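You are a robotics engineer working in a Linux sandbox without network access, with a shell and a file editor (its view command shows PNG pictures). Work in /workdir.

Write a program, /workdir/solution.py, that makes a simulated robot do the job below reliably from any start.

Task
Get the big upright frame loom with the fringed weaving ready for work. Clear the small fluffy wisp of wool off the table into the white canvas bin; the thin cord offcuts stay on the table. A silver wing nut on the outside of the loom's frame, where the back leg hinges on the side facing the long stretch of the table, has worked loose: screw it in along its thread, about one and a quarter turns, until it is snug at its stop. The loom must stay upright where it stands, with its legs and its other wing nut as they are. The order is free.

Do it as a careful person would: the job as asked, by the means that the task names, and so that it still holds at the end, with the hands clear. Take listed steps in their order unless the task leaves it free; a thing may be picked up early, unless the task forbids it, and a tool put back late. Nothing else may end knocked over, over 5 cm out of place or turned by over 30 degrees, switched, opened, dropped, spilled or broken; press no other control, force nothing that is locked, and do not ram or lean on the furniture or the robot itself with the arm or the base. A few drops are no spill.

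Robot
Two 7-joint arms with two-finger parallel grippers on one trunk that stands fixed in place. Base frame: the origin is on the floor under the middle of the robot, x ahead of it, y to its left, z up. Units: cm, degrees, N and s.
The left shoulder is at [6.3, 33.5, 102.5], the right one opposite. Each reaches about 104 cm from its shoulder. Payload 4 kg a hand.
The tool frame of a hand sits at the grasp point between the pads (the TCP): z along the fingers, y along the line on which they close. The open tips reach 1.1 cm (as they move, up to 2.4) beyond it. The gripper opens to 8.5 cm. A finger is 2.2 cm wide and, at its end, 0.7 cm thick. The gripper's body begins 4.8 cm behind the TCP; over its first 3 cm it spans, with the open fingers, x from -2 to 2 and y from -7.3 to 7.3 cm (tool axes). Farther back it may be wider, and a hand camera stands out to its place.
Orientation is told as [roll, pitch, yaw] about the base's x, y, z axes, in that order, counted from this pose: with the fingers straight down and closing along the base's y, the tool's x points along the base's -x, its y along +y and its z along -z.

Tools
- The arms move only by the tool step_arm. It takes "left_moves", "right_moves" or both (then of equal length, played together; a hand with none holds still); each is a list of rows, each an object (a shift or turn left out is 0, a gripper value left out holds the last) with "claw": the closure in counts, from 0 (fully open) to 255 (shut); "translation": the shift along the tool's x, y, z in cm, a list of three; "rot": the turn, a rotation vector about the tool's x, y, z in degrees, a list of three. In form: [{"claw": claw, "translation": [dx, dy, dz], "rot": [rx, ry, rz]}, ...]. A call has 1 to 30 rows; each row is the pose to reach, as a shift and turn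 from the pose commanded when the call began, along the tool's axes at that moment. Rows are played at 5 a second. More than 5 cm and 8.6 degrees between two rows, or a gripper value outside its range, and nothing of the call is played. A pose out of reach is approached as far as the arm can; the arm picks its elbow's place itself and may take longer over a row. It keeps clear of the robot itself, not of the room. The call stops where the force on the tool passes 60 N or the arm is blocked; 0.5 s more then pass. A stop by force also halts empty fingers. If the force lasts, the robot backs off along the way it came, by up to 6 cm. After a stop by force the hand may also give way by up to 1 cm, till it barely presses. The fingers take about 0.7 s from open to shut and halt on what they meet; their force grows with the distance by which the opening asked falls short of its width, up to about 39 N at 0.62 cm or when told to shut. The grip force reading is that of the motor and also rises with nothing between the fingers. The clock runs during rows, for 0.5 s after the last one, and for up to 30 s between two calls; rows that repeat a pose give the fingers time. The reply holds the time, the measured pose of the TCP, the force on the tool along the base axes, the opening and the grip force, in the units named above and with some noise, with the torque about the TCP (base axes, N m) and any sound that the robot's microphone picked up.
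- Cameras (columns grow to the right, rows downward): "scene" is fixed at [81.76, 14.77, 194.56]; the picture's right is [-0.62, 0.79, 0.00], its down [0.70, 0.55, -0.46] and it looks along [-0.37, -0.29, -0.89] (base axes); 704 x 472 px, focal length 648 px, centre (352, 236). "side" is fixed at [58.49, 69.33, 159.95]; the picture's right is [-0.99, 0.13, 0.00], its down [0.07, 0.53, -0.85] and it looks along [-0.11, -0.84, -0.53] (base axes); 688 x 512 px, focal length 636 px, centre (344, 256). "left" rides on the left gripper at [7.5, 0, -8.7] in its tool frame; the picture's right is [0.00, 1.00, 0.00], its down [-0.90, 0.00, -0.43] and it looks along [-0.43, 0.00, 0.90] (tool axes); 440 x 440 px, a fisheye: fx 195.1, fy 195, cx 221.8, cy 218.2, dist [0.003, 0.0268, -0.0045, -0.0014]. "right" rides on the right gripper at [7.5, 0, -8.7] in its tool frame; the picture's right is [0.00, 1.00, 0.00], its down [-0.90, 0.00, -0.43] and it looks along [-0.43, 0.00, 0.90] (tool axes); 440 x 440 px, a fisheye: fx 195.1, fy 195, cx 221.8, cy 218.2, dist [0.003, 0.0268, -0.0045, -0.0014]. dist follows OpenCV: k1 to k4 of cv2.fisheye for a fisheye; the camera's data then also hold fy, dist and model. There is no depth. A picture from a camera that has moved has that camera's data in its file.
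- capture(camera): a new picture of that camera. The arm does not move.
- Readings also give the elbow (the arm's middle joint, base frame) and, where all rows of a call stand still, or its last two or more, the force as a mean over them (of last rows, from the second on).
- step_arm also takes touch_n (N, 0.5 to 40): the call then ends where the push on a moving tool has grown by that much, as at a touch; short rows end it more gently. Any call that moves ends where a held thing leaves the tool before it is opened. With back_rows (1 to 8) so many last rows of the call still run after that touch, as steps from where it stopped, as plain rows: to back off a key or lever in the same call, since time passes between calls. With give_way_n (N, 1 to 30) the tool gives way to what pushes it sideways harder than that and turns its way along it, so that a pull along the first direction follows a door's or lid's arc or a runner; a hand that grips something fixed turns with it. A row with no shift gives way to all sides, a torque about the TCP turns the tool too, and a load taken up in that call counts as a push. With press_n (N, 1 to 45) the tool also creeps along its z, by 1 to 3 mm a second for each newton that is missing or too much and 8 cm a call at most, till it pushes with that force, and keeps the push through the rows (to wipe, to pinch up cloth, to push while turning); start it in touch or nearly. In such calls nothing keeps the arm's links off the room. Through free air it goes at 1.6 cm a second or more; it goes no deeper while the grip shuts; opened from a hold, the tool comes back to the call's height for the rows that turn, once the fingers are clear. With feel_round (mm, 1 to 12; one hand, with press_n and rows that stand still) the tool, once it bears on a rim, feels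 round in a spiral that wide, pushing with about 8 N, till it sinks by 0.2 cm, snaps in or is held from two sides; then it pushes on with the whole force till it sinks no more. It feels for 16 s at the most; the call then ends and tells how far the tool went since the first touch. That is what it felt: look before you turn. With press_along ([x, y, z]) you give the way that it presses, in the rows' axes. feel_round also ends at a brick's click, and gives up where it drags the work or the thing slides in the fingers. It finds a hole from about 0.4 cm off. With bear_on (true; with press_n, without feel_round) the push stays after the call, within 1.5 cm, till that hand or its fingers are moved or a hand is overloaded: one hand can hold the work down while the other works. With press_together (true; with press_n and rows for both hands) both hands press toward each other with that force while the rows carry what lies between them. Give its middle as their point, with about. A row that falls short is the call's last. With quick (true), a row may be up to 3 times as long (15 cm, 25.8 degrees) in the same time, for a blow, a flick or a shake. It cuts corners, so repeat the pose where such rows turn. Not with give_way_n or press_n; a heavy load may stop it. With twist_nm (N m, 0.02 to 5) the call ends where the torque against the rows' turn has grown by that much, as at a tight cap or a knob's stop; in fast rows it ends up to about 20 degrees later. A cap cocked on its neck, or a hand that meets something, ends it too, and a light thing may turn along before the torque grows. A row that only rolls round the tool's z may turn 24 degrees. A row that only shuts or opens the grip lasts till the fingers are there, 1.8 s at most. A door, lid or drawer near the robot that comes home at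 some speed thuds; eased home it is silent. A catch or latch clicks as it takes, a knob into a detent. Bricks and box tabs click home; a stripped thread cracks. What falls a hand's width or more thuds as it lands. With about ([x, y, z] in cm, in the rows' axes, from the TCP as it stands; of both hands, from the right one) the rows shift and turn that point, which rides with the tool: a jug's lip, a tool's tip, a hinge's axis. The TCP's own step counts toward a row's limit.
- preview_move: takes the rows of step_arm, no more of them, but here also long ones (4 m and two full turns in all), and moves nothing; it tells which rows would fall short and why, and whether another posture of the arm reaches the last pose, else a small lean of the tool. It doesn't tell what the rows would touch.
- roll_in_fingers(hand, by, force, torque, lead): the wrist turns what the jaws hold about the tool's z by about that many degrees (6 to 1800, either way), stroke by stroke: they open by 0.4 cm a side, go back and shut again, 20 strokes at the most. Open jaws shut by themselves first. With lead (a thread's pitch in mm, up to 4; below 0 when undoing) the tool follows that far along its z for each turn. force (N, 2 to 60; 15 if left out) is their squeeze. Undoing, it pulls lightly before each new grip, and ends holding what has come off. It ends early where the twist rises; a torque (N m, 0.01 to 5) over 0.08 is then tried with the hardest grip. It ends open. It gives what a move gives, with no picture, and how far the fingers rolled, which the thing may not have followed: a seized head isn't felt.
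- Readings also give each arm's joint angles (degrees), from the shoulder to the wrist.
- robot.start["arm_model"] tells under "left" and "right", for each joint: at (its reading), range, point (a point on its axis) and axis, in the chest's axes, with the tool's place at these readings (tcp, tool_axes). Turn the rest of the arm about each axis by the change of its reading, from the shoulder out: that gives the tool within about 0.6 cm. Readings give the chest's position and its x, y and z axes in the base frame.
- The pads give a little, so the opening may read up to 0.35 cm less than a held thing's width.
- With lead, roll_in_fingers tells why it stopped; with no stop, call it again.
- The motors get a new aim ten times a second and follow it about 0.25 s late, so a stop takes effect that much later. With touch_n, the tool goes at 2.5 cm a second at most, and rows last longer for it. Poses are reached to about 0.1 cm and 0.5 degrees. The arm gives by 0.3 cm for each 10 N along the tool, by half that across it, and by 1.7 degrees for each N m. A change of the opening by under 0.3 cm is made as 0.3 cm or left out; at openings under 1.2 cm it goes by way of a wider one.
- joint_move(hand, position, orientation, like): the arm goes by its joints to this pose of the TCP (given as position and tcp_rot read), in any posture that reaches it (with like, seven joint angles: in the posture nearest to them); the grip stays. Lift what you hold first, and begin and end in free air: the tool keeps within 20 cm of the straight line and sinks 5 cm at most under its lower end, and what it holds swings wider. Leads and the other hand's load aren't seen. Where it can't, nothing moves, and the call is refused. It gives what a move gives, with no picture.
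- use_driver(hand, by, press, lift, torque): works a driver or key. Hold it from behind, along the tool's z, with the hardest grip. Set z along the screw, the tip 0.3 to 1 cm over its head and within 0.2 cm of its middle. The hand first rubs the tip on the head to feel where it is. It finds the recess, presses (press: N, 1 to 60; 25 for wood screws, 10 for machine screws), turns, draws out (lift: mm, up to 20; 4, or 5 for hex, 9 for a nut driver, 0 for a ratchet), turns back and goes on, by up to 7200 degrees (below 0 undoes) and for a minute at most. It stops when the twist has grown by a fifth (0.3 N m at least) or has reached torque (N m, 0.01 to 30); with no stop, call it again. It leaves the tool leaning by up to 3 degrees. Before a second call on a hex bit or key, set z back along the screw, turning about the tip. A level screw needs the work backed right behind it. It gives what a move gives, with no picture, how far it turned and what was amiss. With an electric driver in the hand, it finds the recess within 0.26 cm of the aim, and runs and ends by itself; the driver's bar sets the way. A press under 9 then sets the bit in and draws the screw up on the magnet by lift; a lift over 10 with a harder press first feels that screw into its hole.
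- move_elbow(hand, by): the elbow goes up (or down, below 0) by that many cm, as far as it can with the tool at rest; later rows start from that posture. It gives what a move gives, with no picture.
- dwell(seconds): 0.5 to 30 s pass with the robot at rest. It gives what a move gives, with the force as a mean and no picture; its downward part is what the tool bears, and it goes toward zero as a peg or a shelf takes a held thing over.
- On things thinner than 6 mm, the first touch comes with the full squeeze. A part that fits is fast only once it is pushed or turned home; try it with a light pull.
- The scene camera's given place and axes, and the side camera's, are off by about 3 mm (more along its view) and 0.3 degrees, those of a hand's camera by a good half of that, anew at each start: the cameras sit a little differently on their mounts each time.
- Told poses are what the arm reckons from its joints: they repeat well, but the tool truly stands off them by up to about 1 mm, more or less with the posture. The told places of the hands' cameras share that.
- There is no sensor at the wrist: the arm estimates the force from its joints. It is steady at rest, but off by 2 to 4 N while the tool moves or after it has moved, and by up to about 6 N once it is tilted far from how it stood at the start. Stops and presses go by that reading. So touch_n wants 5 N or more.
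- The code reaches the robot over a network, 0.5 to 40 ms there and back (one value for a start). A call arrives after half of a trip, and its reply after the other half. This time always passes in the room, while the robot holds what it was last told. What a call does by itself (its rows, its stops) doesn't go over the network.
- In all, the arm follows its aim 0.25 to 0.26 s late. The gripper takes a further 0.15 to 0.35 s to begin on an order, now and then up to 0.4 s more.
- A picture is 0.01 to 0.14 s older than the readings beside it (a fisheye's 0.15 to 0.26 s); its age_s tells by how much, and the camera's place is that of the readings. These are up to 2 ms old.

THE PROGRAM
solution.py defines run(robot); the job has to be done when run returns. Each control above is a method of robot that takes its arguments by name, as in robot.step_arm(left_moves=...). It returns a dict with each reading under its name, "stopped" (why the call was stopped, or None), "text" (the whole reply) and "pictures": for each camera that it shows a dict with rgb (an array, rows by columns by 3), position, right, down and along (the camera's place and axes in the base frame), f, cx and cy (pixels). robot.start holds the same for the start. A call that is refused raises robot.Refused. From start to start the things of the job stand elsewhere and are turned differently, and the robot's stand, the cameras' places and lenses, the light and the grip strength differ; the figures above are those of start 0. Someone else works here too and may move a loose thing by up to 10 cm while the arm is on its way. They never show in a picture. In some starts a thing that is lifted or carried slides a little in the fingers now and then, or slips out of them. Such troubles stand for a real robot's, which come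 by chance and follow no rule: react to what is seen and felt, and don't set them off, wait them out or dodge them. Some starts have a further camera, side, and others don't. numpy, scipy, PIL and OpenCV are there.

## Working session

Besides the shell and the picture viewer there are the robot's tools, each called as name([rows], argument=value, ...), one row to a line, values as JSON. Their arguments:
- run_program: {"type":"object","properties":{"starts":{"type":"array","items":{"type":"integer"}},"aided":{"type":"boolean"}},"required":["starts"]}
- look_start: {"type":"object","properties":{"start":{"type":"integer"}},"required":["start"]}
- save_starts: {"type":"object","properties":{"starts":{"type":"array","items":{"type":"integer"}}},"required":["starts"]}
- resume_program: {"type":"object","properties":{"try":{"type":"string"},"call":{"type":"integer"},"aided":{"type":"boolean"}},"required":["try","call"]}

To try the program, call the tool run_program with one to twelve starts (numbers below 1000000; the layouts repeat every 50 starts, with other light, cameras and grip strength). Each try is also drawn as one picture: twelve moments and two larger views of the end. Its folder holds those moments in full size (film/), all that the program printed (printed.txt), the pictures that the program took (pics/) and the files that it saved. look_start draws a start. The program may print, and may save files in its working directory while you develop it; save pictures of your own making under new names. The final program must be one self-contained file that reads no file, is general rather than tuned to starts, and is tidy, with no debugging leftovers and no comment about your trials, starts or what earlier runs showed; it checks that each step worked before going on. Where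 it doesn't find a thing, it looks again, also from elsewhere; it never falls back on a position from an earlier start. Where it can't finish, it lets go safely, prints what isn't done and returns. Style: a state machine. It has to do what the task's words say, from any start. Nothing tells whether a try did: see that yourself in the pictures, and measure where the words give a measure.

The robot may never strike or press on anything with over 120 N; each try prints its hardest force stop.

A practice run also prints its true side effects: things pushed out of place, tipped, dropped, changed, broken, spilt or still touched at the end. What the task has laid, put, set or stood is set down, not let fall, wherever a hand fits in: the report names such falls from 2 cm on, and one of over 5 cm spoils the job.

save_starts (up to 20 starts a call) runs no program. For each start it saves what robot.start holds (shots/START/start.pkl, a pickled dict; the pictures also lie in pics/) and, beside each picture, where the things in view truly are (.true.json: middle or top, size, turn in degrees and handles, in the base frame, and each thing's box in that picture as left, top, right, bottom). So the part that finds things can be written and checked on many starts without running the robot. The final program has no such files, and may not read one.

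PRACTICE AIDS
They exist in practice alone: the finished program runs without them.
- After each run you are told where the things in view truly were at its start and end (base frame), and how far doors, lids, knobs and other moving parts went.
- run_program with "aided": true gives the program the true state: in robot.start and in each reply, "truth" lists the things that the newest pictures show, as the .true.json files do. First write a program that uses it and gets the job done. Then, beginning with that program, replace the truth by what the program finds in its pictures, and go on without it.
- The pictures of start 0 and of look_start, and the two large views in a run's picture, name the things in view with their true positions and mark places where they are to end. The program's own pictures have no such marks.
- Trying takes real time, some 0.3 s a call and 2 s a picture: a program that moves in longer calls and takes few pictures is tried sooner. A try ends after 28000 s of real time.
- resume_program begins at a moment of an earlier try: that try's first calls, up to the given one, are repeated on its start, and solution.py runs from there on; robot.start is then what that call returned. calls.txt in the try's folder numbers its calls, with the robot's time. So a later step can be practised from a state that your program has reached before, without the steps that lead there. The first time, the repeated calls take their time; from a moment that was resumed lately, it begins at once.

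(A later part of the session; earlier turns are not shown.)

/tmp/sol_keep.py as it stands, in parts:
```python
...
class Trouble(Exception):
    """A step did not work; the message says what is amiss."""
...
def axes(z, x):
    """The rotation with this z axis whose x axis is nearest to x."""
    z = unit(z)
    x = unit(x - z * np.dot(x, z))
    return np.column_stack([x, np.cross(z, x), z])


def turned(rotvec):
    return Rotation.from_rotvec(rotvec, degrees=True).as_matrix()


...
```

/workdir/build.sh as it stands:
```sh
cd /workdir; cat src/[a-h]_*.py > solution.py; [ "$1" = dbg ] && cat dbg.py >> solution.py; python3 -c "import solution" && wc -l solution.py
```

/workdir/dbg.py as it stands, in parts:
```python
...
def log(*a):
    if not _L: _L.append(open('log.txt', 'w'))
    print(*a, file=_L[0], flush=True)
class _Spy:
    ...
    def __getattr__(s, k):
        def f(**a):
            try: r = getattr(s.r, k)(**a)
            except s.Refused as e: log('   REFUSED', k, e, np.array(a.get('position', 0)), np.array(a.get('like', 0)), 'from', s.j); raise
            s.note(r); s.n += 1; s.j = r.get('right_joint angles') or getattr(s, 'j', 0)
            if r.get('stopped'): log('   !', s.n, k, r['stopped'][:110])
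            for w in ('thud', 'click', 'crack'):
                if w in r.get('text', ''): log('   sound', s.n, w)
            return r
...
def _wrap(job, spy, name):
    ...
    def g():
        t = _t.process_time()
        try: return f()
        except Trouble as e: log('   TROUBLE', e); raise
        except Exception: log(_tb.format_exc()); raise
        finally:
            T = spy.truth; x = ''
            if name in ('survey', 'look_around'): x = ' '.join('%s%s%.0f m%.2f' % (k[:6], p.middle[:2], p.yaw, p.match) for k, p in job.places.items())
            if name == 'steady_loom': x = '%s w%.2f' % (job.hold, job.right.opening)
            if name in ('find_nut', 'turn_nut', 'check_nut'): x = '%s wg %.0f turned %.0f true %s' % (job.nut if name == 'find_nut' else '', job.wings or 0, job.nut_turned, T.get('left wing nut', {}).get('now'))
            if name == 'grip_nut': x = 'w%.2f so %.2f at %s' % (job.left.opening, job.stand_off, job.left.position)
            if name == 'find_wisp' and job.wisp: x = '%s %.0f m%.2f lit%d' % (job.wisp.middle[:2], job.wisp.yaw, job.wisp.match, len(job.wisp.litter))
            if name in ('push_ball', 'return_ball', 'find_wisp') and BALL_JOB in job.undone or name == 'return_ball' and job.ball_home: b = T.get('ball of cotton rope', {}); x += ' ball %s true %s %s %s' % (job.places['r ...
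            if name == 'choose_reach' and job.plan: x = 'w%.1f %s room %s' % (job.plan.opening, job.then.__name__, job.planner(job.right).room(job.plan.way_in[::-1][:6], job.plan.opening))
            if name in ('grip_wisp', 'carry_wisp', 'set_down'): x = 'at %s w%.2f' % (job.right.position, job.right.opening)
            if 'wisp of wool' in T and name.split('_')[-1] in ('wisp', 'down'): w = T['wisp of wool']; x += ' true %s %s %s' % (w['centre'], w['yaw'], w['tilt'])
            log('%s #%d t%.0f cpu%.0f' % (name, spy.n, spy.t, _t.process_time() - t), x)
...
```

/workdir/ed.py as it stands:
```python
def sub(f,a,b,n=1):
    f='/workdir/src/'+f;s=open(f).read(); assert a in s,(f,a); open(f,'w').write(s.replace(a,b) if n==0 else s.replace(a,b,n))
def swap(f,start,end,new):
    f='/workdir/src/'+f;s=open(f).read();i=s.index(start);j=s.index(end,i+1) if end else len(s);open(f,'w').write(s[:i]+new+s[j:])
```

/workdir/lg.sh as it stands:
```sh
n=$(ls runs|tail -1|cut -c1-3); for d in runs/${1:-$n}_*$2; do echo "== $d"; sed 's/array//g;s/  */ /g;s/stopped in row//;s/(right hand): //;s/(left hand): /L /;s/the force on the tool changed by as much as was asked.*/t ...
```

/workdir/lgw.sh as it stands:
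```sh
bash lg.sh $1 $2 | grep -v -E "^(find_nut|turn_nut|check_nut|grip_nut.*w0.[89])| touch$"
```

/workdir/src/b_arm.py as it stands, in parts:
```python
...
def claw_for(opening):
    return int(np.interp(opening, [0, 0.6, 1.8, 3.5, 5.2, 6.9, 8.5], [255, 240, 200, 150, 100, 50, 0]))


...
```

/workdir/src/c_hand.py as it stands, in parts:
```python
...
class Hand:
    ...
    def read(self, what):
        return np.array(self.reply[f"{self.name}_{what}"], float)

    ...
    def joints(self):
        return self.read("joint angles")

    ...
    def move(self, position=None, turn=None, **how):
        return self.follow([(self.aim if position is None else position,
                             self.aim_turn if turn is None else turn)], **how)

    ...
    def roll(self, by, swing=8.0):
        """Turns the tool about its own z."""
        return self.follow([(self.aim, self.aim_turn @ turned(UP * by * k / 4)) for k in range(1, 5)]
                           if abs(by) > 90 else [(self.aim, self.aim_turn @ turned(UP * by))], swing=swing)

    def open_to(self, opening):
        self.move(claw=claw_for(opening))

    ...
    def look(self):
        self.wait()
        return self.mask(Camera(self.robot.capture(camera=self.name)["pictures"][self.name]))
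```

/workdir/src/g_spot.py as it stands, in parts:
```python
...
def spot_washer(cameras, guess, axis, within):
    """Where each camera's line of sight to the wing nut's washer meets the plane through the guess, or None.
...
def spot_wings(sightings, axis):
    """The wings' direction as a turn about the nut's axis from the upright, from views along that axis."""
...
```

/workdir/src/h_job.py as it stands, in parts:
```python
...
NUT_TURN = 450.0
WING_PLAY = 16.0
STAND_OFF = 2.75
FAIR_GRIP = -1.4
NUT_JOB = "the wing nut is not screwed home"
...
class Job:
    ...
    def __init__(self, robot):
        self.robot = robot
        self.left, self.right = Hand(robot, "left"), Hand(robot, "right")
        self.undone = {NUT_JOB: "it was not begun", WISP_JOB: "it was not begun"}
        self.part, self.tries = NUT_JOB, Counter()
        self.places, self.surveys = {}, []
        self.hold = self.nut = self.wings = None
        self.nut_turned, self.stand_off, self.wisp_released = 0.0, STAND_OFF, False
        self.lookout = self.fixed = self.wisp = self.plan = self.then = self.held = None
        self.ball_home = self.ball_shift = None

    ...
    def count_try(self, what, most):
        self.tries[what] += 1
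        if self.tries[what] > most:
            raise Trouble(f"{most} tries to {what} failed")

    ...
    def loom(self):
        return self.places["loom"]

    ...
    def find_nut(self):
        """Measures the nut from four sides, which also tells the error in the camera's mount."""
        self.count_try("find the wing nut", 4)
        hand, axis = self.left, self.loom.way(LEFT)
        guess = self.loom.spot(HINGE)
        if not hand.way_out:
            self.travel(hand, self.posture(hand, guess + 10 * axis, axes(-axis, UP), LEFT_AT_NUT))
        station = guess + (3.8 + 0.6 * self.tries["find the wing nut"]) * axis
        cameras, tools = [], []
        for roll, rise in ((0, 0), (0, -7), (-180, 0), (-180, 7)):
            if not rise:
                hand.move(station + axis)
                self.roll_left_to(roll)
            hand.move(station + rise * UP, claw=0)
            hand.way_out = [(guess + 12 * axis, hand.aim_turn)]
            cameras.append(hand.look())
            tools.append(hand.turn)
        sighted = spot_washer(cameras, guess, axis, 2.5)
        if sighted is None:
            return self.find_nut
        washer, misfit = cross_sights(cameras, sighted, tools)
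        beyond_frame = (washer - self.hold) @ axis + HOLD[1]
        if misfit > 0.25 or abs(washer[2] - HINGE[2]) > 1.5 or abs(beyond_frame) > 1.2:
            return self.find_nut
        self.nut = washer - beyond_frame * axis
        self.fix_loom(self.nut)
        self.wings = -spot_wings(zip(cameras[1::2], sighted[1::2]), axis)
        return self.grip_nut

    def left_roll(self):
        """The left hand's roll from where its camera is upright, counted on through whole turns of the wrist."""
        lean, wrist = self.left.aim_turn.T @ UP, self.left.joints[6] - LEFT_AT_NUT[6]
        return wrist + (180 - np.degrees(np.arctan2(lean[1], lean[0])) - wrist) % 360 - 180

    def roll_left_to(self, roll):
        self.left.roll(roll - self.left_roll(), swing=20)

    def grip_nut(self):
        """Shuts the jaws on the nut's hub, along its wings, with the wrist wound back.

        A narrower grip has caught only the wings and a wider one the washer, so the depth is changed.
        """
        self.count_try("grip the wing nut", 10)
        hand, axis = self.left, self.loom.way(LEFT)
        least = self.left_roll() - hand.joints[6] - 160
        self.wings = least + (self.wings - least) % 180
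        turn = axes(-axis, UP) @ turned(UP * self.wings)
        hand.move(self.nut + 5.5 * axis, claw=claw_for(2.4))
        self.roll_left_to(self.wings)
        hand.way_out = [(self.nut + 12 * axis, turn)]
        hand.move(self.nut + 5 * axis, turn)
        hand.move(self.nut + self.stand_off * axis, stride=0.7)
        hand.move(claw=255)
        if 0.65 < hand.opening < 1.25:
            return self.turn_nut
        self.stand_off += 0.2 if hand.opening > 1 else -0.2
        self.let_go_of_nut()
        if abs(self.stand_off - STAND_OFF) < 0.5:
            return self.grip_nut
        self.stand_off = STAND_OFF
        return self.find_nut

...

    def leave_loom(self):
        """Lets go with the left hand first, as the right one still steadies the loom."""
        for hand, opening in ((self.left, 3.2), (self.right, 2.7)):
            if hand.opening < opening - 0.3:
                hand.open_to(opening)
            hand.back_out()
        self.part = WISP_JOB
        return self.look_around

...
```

resume_program(try="027_start5", call=53, aided=true)

```text
start 5: the program ran to its end; ended at 97 s after 15 calls; force stops 0; side effects: loom is still touched; wing nut left is still touched; picture: runs/032_start5/film.png
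truly, at the start (base frame, cm): wisp of wool middle [94.2, -9.2, 76.1], turned -120.0 degrees; left wing nut middle [56.4, -18.8, 112.8], turned to 450.0 degrees (shut 0.0, open 450.0); chunky yarn ball middle [52.2, 5.2, 91.8], turned -90.0 degrees; frame loom middle [51.8, -42.5, 102.8], turned -90.0 degrees; left loom leg middle [64.0, -19.9, 95.0], turned to 48.0 degrees (shut 0.0, open 80.0); cotton warp spool middle [42.6, -7.3, 82.5], turned -90.0 degrees; canvas storage bin middle [52.1, 12.8, 86.5], turned -90.0 degrees; cotton fringe cord middle [37.2, -28.1, 80.8]; cotton fringe cord middle [37.0, -26.3, 80.3]; cotton fringe cord middle [36.8, -24.3, 79.8]; cotton fringe cord middle [37.3, -29.0, 81.0]
truly, at the end (base frame, cm): wisp of wool middle [94.2, -9.2, 76.1], turned -120.0 degrees; left wing nut middle [56.5, -19.0, 113.0], turned to 92.6 degrees (shut 0.0, open 450.0); left loom leg middle [64.0, -20.0, 95.1], turned to 47.3 degrees (shut 0.0, open 80.0); right loom leg middle [64.0, -65.3, 95.0], turned to 48.2 degrees (shut 0.0, open 80.0); frame loom middle [51.8, -42.6, 102.9], turned -90.0 degrees; chunky yarn ball middle [52.2, 5.2, 91.8], turned -90.0 degrees; cotton warp spool middle [42.6, -7.3, 82.5], turned -90.0 degrees; cord offcut middle [53.8, -11.7, 75.4]; cord offcut middle [57.1, -10.5, 75.4]; cord offcut middle [64.1, -8.6, 75.5]; cotton fringe cord middle [37.1, -26.3, 80.5]; cotton fringe cord middle [36.9, -24.3, 80.0]; cord offcut middle [61.8, -6.5, 75.3]; cord offcut middle [59.1, -5.2, 75.4]; coil of white roving middle [51.6, 9.8, 82.5], turned -90.0 degrees; canvas storage bin middle [52.1, 12.8, 86.5], turned -90.0 degrees
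truly, parts that move: left wing nut turns from 0 (shut) to 450 (open) degrees: 450 at the start, 92.6 to 450 on the way, 92.6 at the end; left loom leg turns from 0 (shut) to 80 (open) degrees: 48 at the start, 47.2 to 48.7 on the way, 47.3 at the end; right loom leg turns from 0 (shut) to 80 (open) degrees: 48.1 at the start, 48.1 to 48.7 on the way, 48.2 at the end
0 nut 277.4 [56.7, -19.4, 112.7] leg 48.6 48.6 F [8.5, 0.6, 0.7] T [0.08, -0.1, -0.49] R [-2.2, 1.5, -0.1] w 0.83 [56.66, -16.47, 112.95]
1 nut 274.3 [56.7, -19.4, 112.7] leg 48.6 48.6 F [7.6, 1.2, -0.3] T [0.05, -0.06, -0.38] R [-2.5, 1.5, -0.2] w 0.8 [56.62, -16.4, 112.94]
2 nut 263.2 [56.6, -19.4, 112.7] leg 48.6 48.6 F [7.0, 3.6, 0.6] T [0.35, -0.12, -0.58] R [-2.6, 1.5, -0.2] w 0.8 [56.58, -16.39, 112.9]
3 nut 251.6 [56.6, -19.4, 112.7] leg 48.6 48.6 F [7.6, 2.7, -0.1] T [0.2, -0.05, -0.47] R [-2.5, 1.5, -0.1] w 0.8 [56.54, -16.39, 112.88]
4 nut 240.1 [56.7, -19.4, 112.7] leg 48.6 48.6 F [4.8, 4.0, -2.0] T [-0.17, -0.04, -0.24] R [-2.8, 0.4, -1.0] w 0.8 [56.57, -16.43, 112.84]
5 nut 228.0 [56.6, -19.5, 112.7] leg 48.6 48.6 F [6.1, 1.8, -4.1] T [0.07, 0.04, -0.6] R [-3.6, -1.2, -1.9] w 0.8 [56.48, -16.44, 112.81]
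6 nut 215.7 [56.7, -19.5, 112.8] leg 48.2 48.5 F [4.4, 0.5, -5.0] T [0.08, 0.04, -0.76] R [-2.1, -3.3, -2.0] w 0.8 [56.51, -16.47, 112.86]
7 nut 203.2 [56.7, -19.5, 112.8] leg 48.1 48.4 F [3.7, 2.1, -6.0] T [0.19, 0.04, -0.52] R [-4.0, -3.2, -2.0] w 0.8 [56.58, -16.48, 112.81]
8 nut 190.7 [56.7, -19.5, 112.9] leg 47.8 48.4 F [4.0, 2.3, -6.3] T [0.03, 0.0, -0.46] R [-3.8, -3.4, -2.2] w 0.8 [56.58, -16.47, 112.83]
9 nut 178.4 [56.7, -19.5, 112.9] leg 47.6 48.3 F [5.5, 2.2, -7.8] T [-0.21, -0.04, -0.55] R [-4.0, -3.5, -2.2] w 0.8 [56.61, -16.46, 112.83]
10 nut 165.5 [56.6, -19.5, 113.0] leg 47.3 48.2 F [5.8, 3.4, -5.7] T [0.04, 0.04, -0.73] R [-4.3, -4.1, -1.6] w 0.8 [56.59, -16.44, 112.86]
11 nut 141.0 [56.6, -19.5, 113.0] leg 47.2 48.2 F [5.3, 4.4, -4.9] T [0.04, -0.11, -0.39] R [-3.5, -4.2, -1.7] w 0.19 [56.63, -16.28, 113.03]
12 nut 129.0 [56.6, -19.5, 113.0] leg 47.2 48.2 F [5.5, 3.3, -4.2] T [0.03, -0.15, -0.36] R [-5.0, -3.8, -1.8] w 0.19 [56.65, -16.26, 113.0]
13 nut 116.9 [56.6, -19.5, 113.0] leg 47.3 48.2 F [4.8, 4.8, -6.0] T [-0.11, -0.09, -0.33] R [-2.9, -4.6, -1.0] w 0.19 [56.67, -16.27, 113.01]
14 nut 105.0 [56.6, -19.5, 113.0] leg 47.3 48.2 F [5.5, 3.6, -3.7] T [0.26, 0.03, -0.19] R [-3.2, -3.7, -0.5] w 0.19 [56.67, -16.24, 112.98]
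15 nut 92.6 [56.5, -19.5, 113.0] leg 47.3 48.2 F [7.0, 4.4, -5.0] T [0.04, 0.16, -0.65] R [-2.6, -3.7, 0.2] w 0.19 [56.63, -16.23, 112.98]
```

```bash
cd /workdir; cat > solution.py <<'E'
def run(robot):
    r = robot.start
    print([(t['name'], t.get('now'), t['pivot']) for t in r.get('truth') or [] if 'now' in t], r['left_wrist_force'], r['left_wrist_torque'], r['right_wrist_force'], r['left_width'], r['left_position'])
E
```

```text
(no output)
```

resume_program(try="027_start5", call=45, aided=true)

```text
start 5: the program ran to its end; ended at 71 s after 0 calls; force stops 0; side effects: loom is still touched; picture: runs/033_start5/film.png
truly, at the start (base frame, cm): wisp of wool middle [94.2, -9.2, 76.1], turned -120.0 degrees; left wing nut middle [56.4, -18.8, 112.8], turned to 450.0 degrees (shut 0.0, open 450.0); chunky yarn ball middle [52.2, 5.2, 91.8], turned -90.0 degrees; frame loom middle [51.8, -42.5, 102.8], turned -90.0 degrees; left loom leg middle [64.0, -19.9, 95.0], turned to 48.0 degrees (shut 0.0, open 80.0); cotton warp spool middle [42.6, -7.3, 82.5], turned -90.0 degrees; canvas storage bin middle [52.1, 12.8, 86.5], turned -90.0 degrees; cotton fringe cord middle [37.2, -28.1, 80.8]; cotton fringe cord middle [37.0, -26.3, 80.3]; cotton fringe cord middle [36.8, -24.3, 79.8]; cotton fringe cord middle [37.3, -29.0, 81.0]
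truly, at the end (base frame, cm): wisp of wool middle [94.2, -9.2, 76.1], turned -120.0 degrees; left wing nut middle [56.8, -18.8, 112.7], turned to 277.4 degrees (shut 0.0, open 450.0); left loom leg middle [64.5, -20.0, 94.9], turned to 48.7 degrees (shut 0.0, open 80.0); right loom leg middle [64.1, -65.3, 94.9], turned to 48.7 degrees (shut 0.0, open 80.0); chunky yarn ball middle [52.2, 5.2, 91.8], turned -90.0 degrees; frame loom middle [51.9, -42.5, 102.7], turned -91.0 degrees; cotton warp spool middle [42.6, -7.3, 82.5], turned -90.0 degrees; cord offcut middle [57.1, -10.5, 75.4]; cord offcut middle [53.8, -11.7, 75.4]; cord offcut middle [64.1, -8.6, 75.5]; cord offcut middle [59.1, -5.2, 75.4]; cord offcut middle [61.8, -6.5, 75.3]; coil of white roving middle [51.6, 9.8, 82.5], turned -90.0 degrees; cotton fringe cord middle [36.9, -24.2, 79.8]; cotton fringe cord middle [37.1, -26.3, 80.4]; canvas storage bin middle [52.1, 12.8, 86.5], turned -90.0 degrees
truly, parts that move: left wing nut turns from 0 (shut) to 450 (open) degrees: 450 at the start, 265.7 to 450 on the way, 277.4 at the end; left loom leg turns from 0 (shut) to 80 (open) degrees: 48 at the start, 47.6 to 48.7 on the way, 48.7 at the end; right loom leg turns from 0 (shut) to 80 (open) degrees: 48.1 at the start, 48.1 to 48.7 on the way, 48.7 at the end
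[('left wing nut', 277.4, [56.8, -19.3, 112.7]), ('left loom leg', 48.7, [56.7, -19.9, 112.7]), ('right loom leg', 48.7, [56.3, -65.2, 112.7])] [5.3, 0.4, -1.2] [-0.04, -0.04, -0.55] [-1.4, 0.5, 0.3] 3.2 [56.61, -13.74, 112.96]
```

resume_program(try="027_start5", call=58, aided=true)

```text
start 5: the program ran to its end; ended at 91 s after 0 calls; force stops 0; side effects: loom is still touched; wing nut left is still touched; picture: runs/034_start5/film.png
truly, at the start (base frame, cm): wisp of wool middle [94.2, -9.2, 76.1], turned -120.0 degrees; left wing nut middle [56.4, -18.8, 112.8], turned to 450.0 degrees (shut 0.0, open 450.0); chunky yarn ball middle [52.2, 5.2, 91.8], turned -90.0 degrees; frame loom middle [51.8, -42.5, 102.8], turned -90.0 degrees; left loom leg middle [64.0, -19.9, 95.0], turned to 48.0 degrees (shut 0.0, open 80.0); cotton warp spool middle [42.6, -7.3, 82.5], turned -90.0 degrees; canvas storage bin middle [52.1, 12.8, 86.5], turned -90.0 degrees; cotton fringe cord middle [37.2, -28.1, 80.8]; cotton fringe cord middle [37.0, -26.3, 80.3]; cotton fringe cord middle [36.8, -24.3, 79.8]; cotton fringe cord middle [37.3, -29.0, 81.0]
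truly, at the end (base frame, cm): wisp of wool middle [94.2, -9.2, 76.1], turned -120.0 degrees; left wing nut middle [56.6, -19.0, 113.1], turned to 92.1 degrees (shut 0.0, open 450.0); left loom leg middle [63.9, -19.9, 95.1], turned to 46.9 degrees (shut 0.0, open 80.0); right loom leg middle [64.0, -65.2, 95.0], turned to 48.1 degrees (shut 0.0, open 80.0); frame loom middle [51.8, -42.6, 103.0], turned -90.0 degrees; chunky yarn ball middle [52.2, 5.2, 91.8], turned -90.0 degrees; cotton warp spool middle [42.6, -7.3, 82.5], turned -90.0 degrees; cord offcut middle [53.8, -11.7, 75.4]; cord offcut middle [57.1, -10.5, 75.4]; cord offcut middle [64.1, -8.6, 75.5]; cotton fringe cord middle [37.2, -26.2, 80.6]; cotton fringe cord middle [36.9, -24.2, 80.1]; cord offcut middle [61.8, -6.5, 75.3]; cord offcut middle [59.1, -5.2, 75.4]; coil of white roving middle [51.6, 9.8, 82.5], turned -90.0 degrees; canvas storage bin middle [52.1, 12.8, 86.5], turned -90.0 degrees
truly, parts that move: left wing nut turns from 0 (shut) to 450 (open) degrees: 450 at the start, 92.1 to 450 on the way, 92.1 at the end; left loom leg turns from 0 (shut) to 80 (open) degrees: 48 at the start, 46.8 to 48.6 on the way, 46.9 at the end; right loom leg turns from 0 (shut) to 80 (open) degrees: 48.6 at the start, 48.1 to 48.6 on the way, 48.1 at the end
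[('left wing nut', 92.1, [56.6, -19.5, 113.1]), ('left loom leg', 46.9, [56.6, -20.0, 113.1]), ('right loom leg', 48.1, [56.3, -65.3, 112.7])] [5.9, 6.1, -2.9] [0.01, 0.06, -0.44] [-2.8, -0.9, -0.9] 0.19 [56.71, -16.24, 113.03]
```

resume_program(try="027_start5", call=59, aided=true)

```text
start 5: the program ran to its end; ended at 92 s after 0 calls; force stops 0; side effects: loom is still touched; wing nut left is still touched; picture: runs/035_start5/film.png
truly, at the start (base frame, cm): wisp of wool middle [94.2, -9.2, 76.1], turned -120.0 degrees; left wing nut middle [56.4, -18.8, 112.8], turned to 450.0 degrees (shut 0.0, open 450.0); chunky yarn ball middle [52.2, 5.2, 91.8], turned -90.0 degrees; frame loom middle [51.8, -42.5, 102.8], turned -90.0 degrees; left loom leg middle [64.0, -19.9, 95.0], turned to 48.0 degrees (shut 0.0, open 80.0); cotton warp spool middle [42.6, -7.3, 82.5], turned -90.0 degrees; canvas storage bin middle [52.1, 12.8, 86.5], turned -90.0 degrees; cotton fringe cord middle [37.2, -28.1, 80.8]; cotton fringe cord middle [37.0, -26.3, 80.3]; cotton fringe cord middle [36.8, -24.3, 79.8]; cotton fringe cord middle [37.3, -29.0, 81.0]
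truly, at the end (base frame, cm): wisp of wool middle [94.2, -9.2, 76.1], turned -120.0 degrees; left wing nut middle [56.6, -19.0, 113.1], turned to 103.4 degrees (shut 0.0, open 450.0); left loom leg middle [63.9, -19.9, 95.2], turned to 46.9 degrees (shut 0.0, open 80.0); right loom leg middle [64.0, -65.2, 95.0], turned to 48.2 degrees (shut 0.0, open 80.0); frame loom middle [51.8, -42.6, 103.0], turned -90.0 degrees; chunky yarn ball middle [52.2, 5.2, 91.8], turned -90.0 degrees; cotton warp spool middle [42.6, -7.3, 82.5], turned -90.0 degrees; cord offcut middle [53.8, -11.7, 75.4]; cord offcut middle [57.1, -10.5, 75.4]; cord offcut middle [64.1, -8.6, 75.5]; cotton fringe cord middle [37.1, -26.2, 80.6]; cotton fringe cord middle [36.9, -24.2, 80.1]; cord offcut middle [61.8, -6.5, 75.3]; cord offcut middle [59.1, -5.2, 75.4]; coil of white roving middle [51.6, 9.8, 82.5], turned -90.0 degrees; canvas storage bin middle [52.1, 12.8, 86.5], turned -90.0 degrees
truly, parts that move: left wing nut turns from 0 (shut) to 450 (open) degrees: 450 at the start, 92.1 to 450 on the way, 103.4 at the end; left loom leg turns from 0 (shut) to 80 (open) degrees: 48 at the start, 46.9 to 48 on the way, 46.9 at the end; right loom leg turns from 0 (shut) to 80 (open) degrees: 48.1 at the start, 48.1 to 48.2 on the way, 48.2 at the end
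[('left wing nut', 103.4, [56.6, -19.5, 113.1]), ('left loom leg', 46.9, [56.5, -20.0, 113.1]), ('right loom leg', 48.2, [56.3, -65.3, 112.7])] [6.2, 7.4, -3.5] [-0.06, -0.07, -0.48] [-3.3, -2.2, -1.4] 0.19 [56.64, -16.26, 113.05]
```

resume_program(try="027_start5", call=60, aided=true)

```text
start 5: the program ran to its end; ended at 94 s after 0 calls; force stops 0; side effects: loom is still touched; loom leg left was forced against its lock; picture: runs/036_start5/film.png
truly, at the start (base frame, cm): wisp of wool middle [94.2, -9.2, 76.1], turned -120.0 degrees; left wing nut middle [56.4, -18.8, 112.8], turned to 450.0 degrees (shut 0.0, open 450.0); chunky yarn ball middle [52.2, 5.2, 91.8], turned -90.0 degrees; frame loom middle [51.8, -42.5, 102.8], turned -90.0 degrees; left loom leg middle [64.0, -19.9, 95.0], turned to 48.0 degrees (shut 0.0, open 80.0); cotton warp spool middle [42.6, -7.3, 82.5], turned -90.0 degrees; canvas storage bin middle [52.1, 12.8, 86.5], turned -90.0 degrees; cotton fringe cord middle [37.2, -28.1, 80.8]; cotton fringe cord middle [37.0, -26.3, 80.3]; cotton fringe cord middle [36.8, -24.3, 79.8]; cotton fringe cord middle [37.3, -29.0, 81.0]
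truly, at the end (base frame, cm): wisp of wool middle [94.2, -9.2, 76.1], turned -120.0 degrees; left wing nut middle [56.5, -18.6, 112.7], turned to 103.4 degrees (shut 0.0, open 450.0); left loom leg middle [64.2, -19.7, 95.0], turned to 48.5 degrees (shut 0.0, open 80.0); right loom leg middle [64.1, -65.0, 95.0], turned to 48.5 degrees (shut 0.0, open 80.0); frame loom middle [51.8, -42.3, 102.8], turned -90.0 degrees; chunky yarn ball middle [52.2, 5.2, 91.8], turned -90.0 degrees; cotton warp spool middle [42.6, -7.3, 82.5], turned -90.0 degrees; cord offcut middle [53.8, -11.7, 75.4]; cord offcut middle [57.1, -10.5, 75.4]; cord offcut middle [64.1, -8.6, 75.5]; cotton fringe cord middle [37.0, -26.2, 80.3]; cord offcut middle [61.8, -6.5, 75.3]; cord offcut middle [59.1, -5.2, 75.4]; cotton fringe cord middle [36.8, -24.2, 79.8]; coil of white roving middle [51.6, 9.8, 82.5], turned -90.0 degrees; canvas storage bin middle [52.1, 12.8, 86.5], turned -90.0 degrees
truly, parts that move: left wing nut turns from 0 (shut) to 450 (open) degrees: 450 at the start, 92.1 to 450 on the way, 103.4 at the end; left loom leg turns from 0 (shut) to 80 (open) degrees: 48 at the start, 46.9 to 48.5 on the way, 48.5 at the end; right loom leg turns from 0 (shut) to 80 (open) degrees: 48.1 at the start, 48.1 to 48.5 on the way, 48.5 at the end
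[('left wing nut', 103.4, [56.5, -19.1, 112.7]), ('left loom leg', 48.5, [56.5, -19.7, 112.7]), ('right loom leg', 48.5, [56.4, -65.0, 112.7])] [6.1, 0.8, -2.0] [-0.13, -0.16, -0.48] [-3.2, 3.8, -1.2] 3.2 [56.48, -16.46, 112.91]
```

```bash
cd /workdir; cat > /tmp/fork.py <<'E'
import numpy as np
OFF, CLAW = [0, 0, 0], 210
def run(robot):
    def show(tag, r):
        T = {t['name']: t for t in r.get('truth') or []}
        n = T.get('left wing nut', {})
        print(tag, 'nut', n.get('now'), n.get('pivot'), 'leg', T.get('left loom leg', {}).get('now'), T.get('right loom leg', {}).get('now'), 'F', r['left_wrist_force'], 'T', r['left_wrist_torque'][1], 'w', r['left_width'], r['left_grasp_force'], r['left_position'], r['stopped'] or '')
    show(0, robot.start)
    show('c', robot.step_arm(left_moves=[{'translation': OFF, 'claw': CLAW}]*4))
    for k in range(1, 13):
        r = robot.step_arm(left_moves=[{'rot': [0, 0, 7.5]}, {'rot': [0, 0, 15]}])
        show(k, r)
    show('b', robot.step_arm(left_moves=[{'rot': [0, 0, -7.5]}, {'rot': [0, 0, -15]}]))
    show('o', robot.step_arm(left_moves=[{'claw': 160}]))
E
cp /tmp/fork.py solution.py
```

```text
(no output)
```

resume_program(try="027_start5", call=52, aided=true)

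```text
start 5: the program ran to its end; ended at 96 s after 15 calls; force stops 0; side effects: loom is still touched; picture: runs/037_start5/film.png
truly, at the start (base frame, cm): wisp of wool middle [94.2, -9.2, 76.1], turned -120.0 degrees; left wing nut middle [56.4, -18.8, 112.8], turned to 450.0 degrees (shut 0.0, open 450.0); chunky yarn ball middle [52.2, 5.2, 91.8], turned -90.0 degrees; frame loom middle [51.8, -42.5, 102.8], turned -90.0 degrees; left loom leg middle [64.0, -19.9, 95.0], turned to 48.0 degrees (shut 0.0, open 80.0); cotton warp spool middle [42.6, -7.3, 82.5], turned -90.0 degrees; canvas storage bin middle [52.1, 12.8, 86.5], turned -90.0 degrees; cotton fringe cord middle [37.2, -28.1, 80.8]; cotton fringe cord middle [37.0, -26.3, 80.3]; cotton fringe cord middle [36.8, -24.3, 79.8]; cotton fringe cord middle [37.3, -29.0, 81.0]
truly, at the end (base frame, cm): wisp of wool middle [94.2, -9.2, 76.1], turned -120.0 degrees; left wing nut middle [56.4, -18.8, 112.7], turned to 129.5 degrees (shut 0.0, open 450.0); left loom leg middle [64.2, -19.9, 94.9], turned to 48.7 degrees (shut 0.0, open 80.0); right loom leg middle [64.1, -65.2, 94.9], turned to 48.7 degrees (shut 0.0, open 80.0); frame loom middle [51.7, -42.5, 102.7], turned -90.0 degrees; chunky yarn ball middle [52.2, 5.2, 91.8], turned -90.0 degrees; cotton warp spool middle [42.6, -7.3, 82.5], turned -90.0 degrees; cord offcut middle [53.8, -11.7, 75.4]; cord offcut middle [57.1, -10.5, 75.4]; cord offcut middle [64.1, -8.6, 75.5]; cord offcut middle [61.8, -6.5, 75.3]; cord offcut middle [59.1, -5.2, 75.4]; cotton fringe cord middle [36.9, -26.3, 80.3]; cotton fringe cord middle [36.7, -24.3, 79.8]; coil of white roving middle [51.6, 9.8, 82.5], turned -90.0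 degrees; canvas storage bin middle [52.1, 12.8, 86.5], turned -90.0 degrees
truly, parts that move: left wing nut turns from 0 (shut) to 450 (open) degrees: 450 at the start, 129.5 to 450 on the way, 129.5 at the end; left loom leg turns from 0 (shut) to 80 (open) degrees: 48 at the start, 48 to 48.9 on the way, 48.7 at the end; right loom leg turns from 0 (shut) to 80 (open) degrees: 48.7 at the start, 48.6 to 48.9 on the way, 48.7 at the end
0 nut 277.4 [56.8, -19.4, 112.7] leg 48.7 48.7 F [3.9, 3.0, 0.9] T 0.02 w 2.4 0.2 [56.49, -16.5, 112.87] 
c nut 277.4 [56.8, -19.4, 112.7] leg 48.7 48.7 F [4.0, 2.8, 0.2] T 0.0 w 1.52 0.2 [56.5, -16.5, 112.86] 
1 nut 277.4 [56.8, -19.4, 112.7] leg 48.7 48.7 F [6.8, 0.5, 0.1] T 0.05 w 1.52 0.0 [56.54, -16.49, 112.92] 
2 nut 277.4 [56.8, -19.4, 112.7] leg 48.7 48.7 F [7.4, 0.8, -0.9] T -0.02 w 1.52 1.1 [56.6, -16.49, 113.0] 
3 nut 266.7 [56.7, -19.4, 112.7] leg 48.7 48.7 F [8.8, 0.1, 2.7] T -0.09 w 1.57 1.4 [56.51, -16.47, 113.01] 
4 nut 252.0 [56.8, -19.4, 112.6] leg 48.9 48.9 F [6.1, 1.1, 0.5] T -0.02 w 1.52 0.1 [56.49, -16.5, 112.93] 
5 nut 239.0 [56.8, -19.5, 112.6] leg 48.9 48.9 F [2.9, 0.5, -3.2] T 0.06 w 1.57 2.1 [56.45, -16.54, 112.84] 
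6 nut 221.4 [56.9, -19.4, 112.6] leg 48.9 48.9 F [6.0, -0.1, -5.1] T 0.04 w 1.57 2.3 [56.55, -16.44, 112.76] 
7 nut 198.9 [56.9, -19.5, 112.6] leg 48.8 48.8 F [5.4, 2.7, -6.4] T 0.17 w 1.57 2.0 [56.58, -16.45, 112.78] 
8 nut 173.7 [56.8, -19.4, 112.7] leg 48.7 48.7 F [6.9, 1.0, -3.8] T -0.01 w 1.57 1.3 [56.54, -16.46, 112.93] 
9 nut 159.5 [56.7, -19.4, 112.7] leg 48.6 48.6 F [6.7, 4.4, -5.0] T 0.02 w 1.57 1.5 [56.5, -16.46, 112.96] 
10 nut 152.4 [56.5, -19.3, 112.7] leg 48.6 48.6 F [7.0, 1.9, -2.3] T 0.01 w 1.52 1.0 [56.48, -16.47, 112.9] 
11 nut 145.5 [56.4, -19.3, 112.7] leg 48.6 48.6 F [5.1, 0.7, -0.9] T -0.11 w 1.57 1.4 [56.5, -16.49, 112.97] 
12 nut 130.6 [56.4, -19.3, 112.7] leg 48.6 48.6 F [4.8, 0.6, 0.7] T -0.06 w 1.57 1.9 [56.47, -16.51, 112.96] 
b nut 129.5 [56.4, -19.3, 112.7] leg 48.6 48.6 F [6.6, 1.9, -0.7] T -0.04 w 1.52 0.0 [56.55, -16.48, 112.88] 
o nut 129.5 [56.4, -19.3, 112.7] leg 48.7 48.7 F [6.3, 2.4, 0.0] T -0.06 w 3.2 0.0 [56.56, -16.48, 112.86]
```

```bash
cd /workdir; cp -r src /tmp/src_clamp; cat ed.py; cat > /tmp/e.py <<'E'
from ed import *
swap('h_job.py','    def grip_nut(self):','    def leave_loom(self):','''    def fork_nut(self):
        """Sets the jaws loosely about the wings, with the wrist wound back. A firm grip would drag the loom about."""
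        self.count_try("screw the wing nut home", 12)
        hand, axis = self.left, self.loom.way(LEFT)
        least = self.left_roll() - hand.joints[6] - 160
        self.wings = least + (self.wings - least) % 180
        turn = axes(-axis, UP) @ turned(UP * self.wings)
        hand.move(self.nut + 5.5 * axis, claw=claw_for(3.2))
        self.roll_left_to(self.wings)
        hand.way_out = [(self.nut + 12 * axis, turn)]
        hand.move(self.nut + 5 * axis, turn)
        if hand.move(self.nut + self.stand_off * axis, stride=0.7):
            hand.open_to(FORK)
            if hand.opening < FORK + 0.3:
                return self.turn_nut
        self.let_go_of_nut()
        return self.find_nut

    def let_go_of_nut(self):
        hand, axis = self.left, self.loom.way(LEFT)
        hand.open_to(3.2)
        hand.way_out = [(self.nut + 12 * axis, hand.aim_turn)]
        hand.move(self.nut + 5.5 * axis)

    def turn_nut(self):
        """One stroke: turns the nut by a third of a turn, or till its stop makes the wings pry at the jaws."""
        hand, stroke = self.left, 0
        most, self.snug = min(120 + WING_PLAY, 164 - hand.joints[6]), False
        while stroke < most and not self.snug:
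            near_stop = self.nut_turned + stroke - WING_PLAY > NUT_TURN - 50
            step = min(3 if near_stop and stroke > WING_PLAY - 20 else 20, most - stroke)
            self.snug = not hand.roll(step, swing=5) or hand.read("grasp_force") > SNUG_FORCE
            stroke += step
        hand.roll(-20, swing=3)
        self.let_go_of_nut()
        self.stroke = max(stroke - WING_PLAY, 0)
        return self.check_nut

    def check_nut(self):
        """Sees how far the wings have really come; a stop well before the whole turn is tried again."""
        hand, axis = self.left, self.loom.way(LEFT)
        hand.move(self.nut + 4.5 * axis - 7 * hand.aim_turn[:, 0], claw=0)
        cameras, come = [hand.look()], self.stroke
        sighted = spot_washer(cameras, self.nut, axis, 0.8)
        if sighted is not None:
            come = (-spot_wings(zip(cameras, sighted), axis) - self.wings + 30) % 180 - 30
        self.wings, self.nut_turned = self.wings + come, self.nut_turned + come
        if not self.snug:
            if come < self.stroke / 2:
                self.stand_off = max(self.stand_off - 0.2, STAND_OFF - 0.6)
            return self.fork_nut
        self.tries["stop"] += 1
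        if self.nut_turned < NUT_TURN - 25 and self.tries["stop"] < 3:
            return self.fork_nut
        if self.nut_turned < NUT_TURN - 90:
            raise Trouble(f"it sticks after {self.nut_turned:.0f} degrees")
        del self.undone[NUT_JOB]
        return self.leave_loom

''')
sub('h_job.py','return self.grip_nut','return self.fork_nut')
sub('h_job.py','''WING_PLAY = 16.0
STAND_OFF = 2.75
''','''STAND_OFF = 2.85
FORK = 1.9
WING_PLAY = 40.0
SNUG_FORCE = 15.0
''')
sub('h_job.py','''        self.nut_turned, self.stand_off, self.wisp_released = 0.0, STAND_OFF, False
''','''        self.nut_turned, self.stroke, self.stand_off = 0.0, 0.0, STAND_OFF
        self.snug = self.wisp_released = False
''')
s=open('dbg.py').read().replace('grip_nut','fork_nut')
s=s.replace("            if r.get('stopped'):","            if NUTLOG and k == 'step_arm' and 'left_moves' in a and r['left_width'] < 2.9: n = s.truth.get('left wing nut', {}); log('     .', s.n, '%.0f' % a['left_moves'][-1]['rot'][2], n.get('now'), n.get('pivot'), s.truth.get('left loom leg', {}).get('now'), r['left_width'], r['left_grasp_force'], r['left_wrist_torque'][1], r['left_position'])\n            if r.get('stopped'):").replace("_L = []","_L = []; NUTLOG = 1")
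open('dbg.py','w').write(s)
E
PYTHONPATH=. python3 /tmp/e.py; sed -i 's/grip_nut.\*w0.\[89\]/fork_nut/' lgw.sh; bash build.sh dbg; grep -n "def leave_loom" -B3 src/h_job.py
```

```text
def sub(f,a,b,n=1):
    f='/workdir/src/'+f;s=open(f).read(); assert a in s,(f,a); open(f,'w').write(s.replace(a,b) if n==0 else s.replace(a,b,n))
def swap(f,start,end,new):
    f='/workdir/src/'+f;s=open(f).read();i=s.index(start);j=s.index(end,i+1) if end else len(s);open(f,'w').write(s[:i]+new+s[j:])
1442 solution.py
265-        del self.undone[NUT_JOB]
266-        return self.leave_loom
267-
268:    def leave_loom(self):
```

run_program(starts=[6,13], aided=true)

```text
start 6: the program ran to its end; ended at 742 s after 636 calls; force stops 0; side effects: loom leg left was forced against its lock; picture: runs/038_start6/film.png
truly, at the start (base frame, cm): wisp of wool middle [74.6, -8.4, 76.1], turned -85.0 degrees; left wing nut middle [61.4, -18.8, 112.8], turned to 450.0 degrees (shut 0.0, open 450.0); chunky yarn ball middle [57.2, 5.2, 91.8], turned -90.0 degrees; frame loom middle [56.8, -42.5, 102.8], turned -90.0 degrees; cotton warp spool middle [47.6, -7.3, 82.5], turned -90.0 degrees
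truly, at the end (base frame, cm): wisp of wool middle [56.4, 13.2, 90.2], turned 52.0 degrees; left wing nut middle [62.7, -18.5, 112.3], turned to 76.5 degrees (shut 0.0, open 450.0); chunky yarn ball middle [57.2, 5.2, 91.8], turned -90.0 degrees; left loom leg middle [70.8, -19.5, 94.8], turned to 50.9 degrees (shut 0.0, open 80.0); coil of white roving middle [56.6, 9.8, 82.5], turned -90.0 degrees; canvas storage bin middle [57.1, 12.8, 86.5], turned -90.0 degrees; bundle of black silk middle [84.7, 17.9, 96.4], turned -110.0 degrees; cotton warp spool middle [47.6, -7.3, 82.5], turned -90.0 degrees; bundle of olive silk middle [93.4, 12.0, 97.6], turned -70.0 degrees; cord offcut middle [64.1, -5.2, 75.4]; bamboo cane middle [48.0, -1.7, 75.6], turned -90.0 degrees; cord offcut middle [66.8, -6.5, 75.3]; cord offcut middle [71.8, 0.2, 75.1]; cord offcut middle [62.1, -10.5, 75.4]; cord offcut middle [58.8, -11.7, 75.4]; cord offcut middle [69.1, -8.6, 75.5]
truly, parts that move: left wing nut turns from 0 (shut) to 450 (open) degrees: 450 at the start, 76 to 450 on the way, 76.5 at the end; left loom leg turns from 0 (shut) to 80 (open) degrees: 48 at the start, 47.9 to 51.7 on the way, 50.9 at the end; right loom leg turns from 0 (shut) to 80 (open) degrees: 48 at the start, 47.9 to 51.7 on the way, 51.6 at the end; right wing nut turns from 0 (shut) to 450 (open) degrees: 120 at the start, 120 to 120 on the way, 120 at the end
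Not done: the wing nut is not screwed home (12 tries to screw the wing nut home failed).
Not done: the wisp is not in the bin (it is not to be seen on the table).

start 13: the program ran to its end; ended at 515 s after 440 calls; force stops 0; side effects: loom leg left was forced against its lock; picture: runs/038_start13/film.png
truly, at the start (base frame, cm): wisp of wool middle [66.0, -3.8, 76.1], turned -63.0 degrees; left wing nut middle [51.4, -13.8, 112.8], turned to 450.0 degrees (shut 0.0, open 450.0); chunky yarn ball middle [47.2, 10.2, 91.8], turned -90.0 degrees; frame loom middle [46.8, -37.5, 102.8], turned -90.0 degrees; left loom leg middle [59.0, -14.9, 95.0], turned to 48.0 degrees (shut 0.0, open 80.0); canvas storage bin middle [47.1, 17.8, 86.5], turned -90.0 degrees; coil of white roving middle [46.6, 14.8, 82.5], turned -90.0 degrees; cotton warp spool middle [37.6, -2.3, 82.5], turned -90.0 degrees; cotton fringe cord middle [32.2, -23.1, 80.8]; cotton fringe cord middle [32.3, -24.0, 81.0]; cotton fringe cord middle [32.0, -21.3, 80.3]; cotton fringe cord middle [31.8, -19.3, 79.8]; cotton fringe cord middle [32.1, -26.1, 80.9]
truly, at the end (base frame, cm): wisp of wool middle [46.6, 18.0, 90.2], turned -38.0 degrees; left wing nut middle [52.4, -13.8, 112.3], turned to -0.0 degrees (shut 0.0, open 450.0); chunky yarn ball middle [47.2, 10.2, 91.8], turned -90.0 degrees; left loom leg middle [60.6, -14.9, 94.7], turned to 51.4 degrees (shut 0.0, open 80.0); coil of white roving middle [46.6, 14.8, 82.5], turned -90.0 degrees; canvas storage bin middle [47.1, 17.8, 86.5], turned -90.0 degrees; bundle of black silk middle [74.7, 22.9, 96.4], turned -110.0 degrees; cotton warp spool middle [37.6, -2.3, 82.5], turned -90.0 degrees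; bundle of olive silk middle [83.4, 17.1, 97.6], turned -70.0 degrees; cord offcut middle [54.1, -0.2, 75.4]; bamboo cane middle [38.0, 3.3, 75.6], turned -90.0 degrees; cord offcut middle [56.8, -1.5, 75.3]; cord offcut middle [52.1, -5.4, 75.4]; cord offcut middle [61.8, 5.2, 75.1]; cord offcut middle [48.8, -6.7, 75.4]; cord offcut middle [59.1, -3.6, 75.5]
truly, parts that move: left wing nut turns from 0 (shut) to 450 (open) degrees: 450 at the start, -1.5 to 450 on the way, -0 at the end; left loom leg turns from 0 (shut) to 80 (open) degrees: 48 at the start, 48 to 51.4 on the way, 51.4 at the end; right loom leg turns from 0 (shut) to 80 (open) degrees: 48 at the start, 42.2 to 51.4 on the way, 51.4 at the end; right wing nut turns from 0 (shut) to 450 (open) degrees: 120 at the start, 120 to 120 on the way, 120 at the end
```

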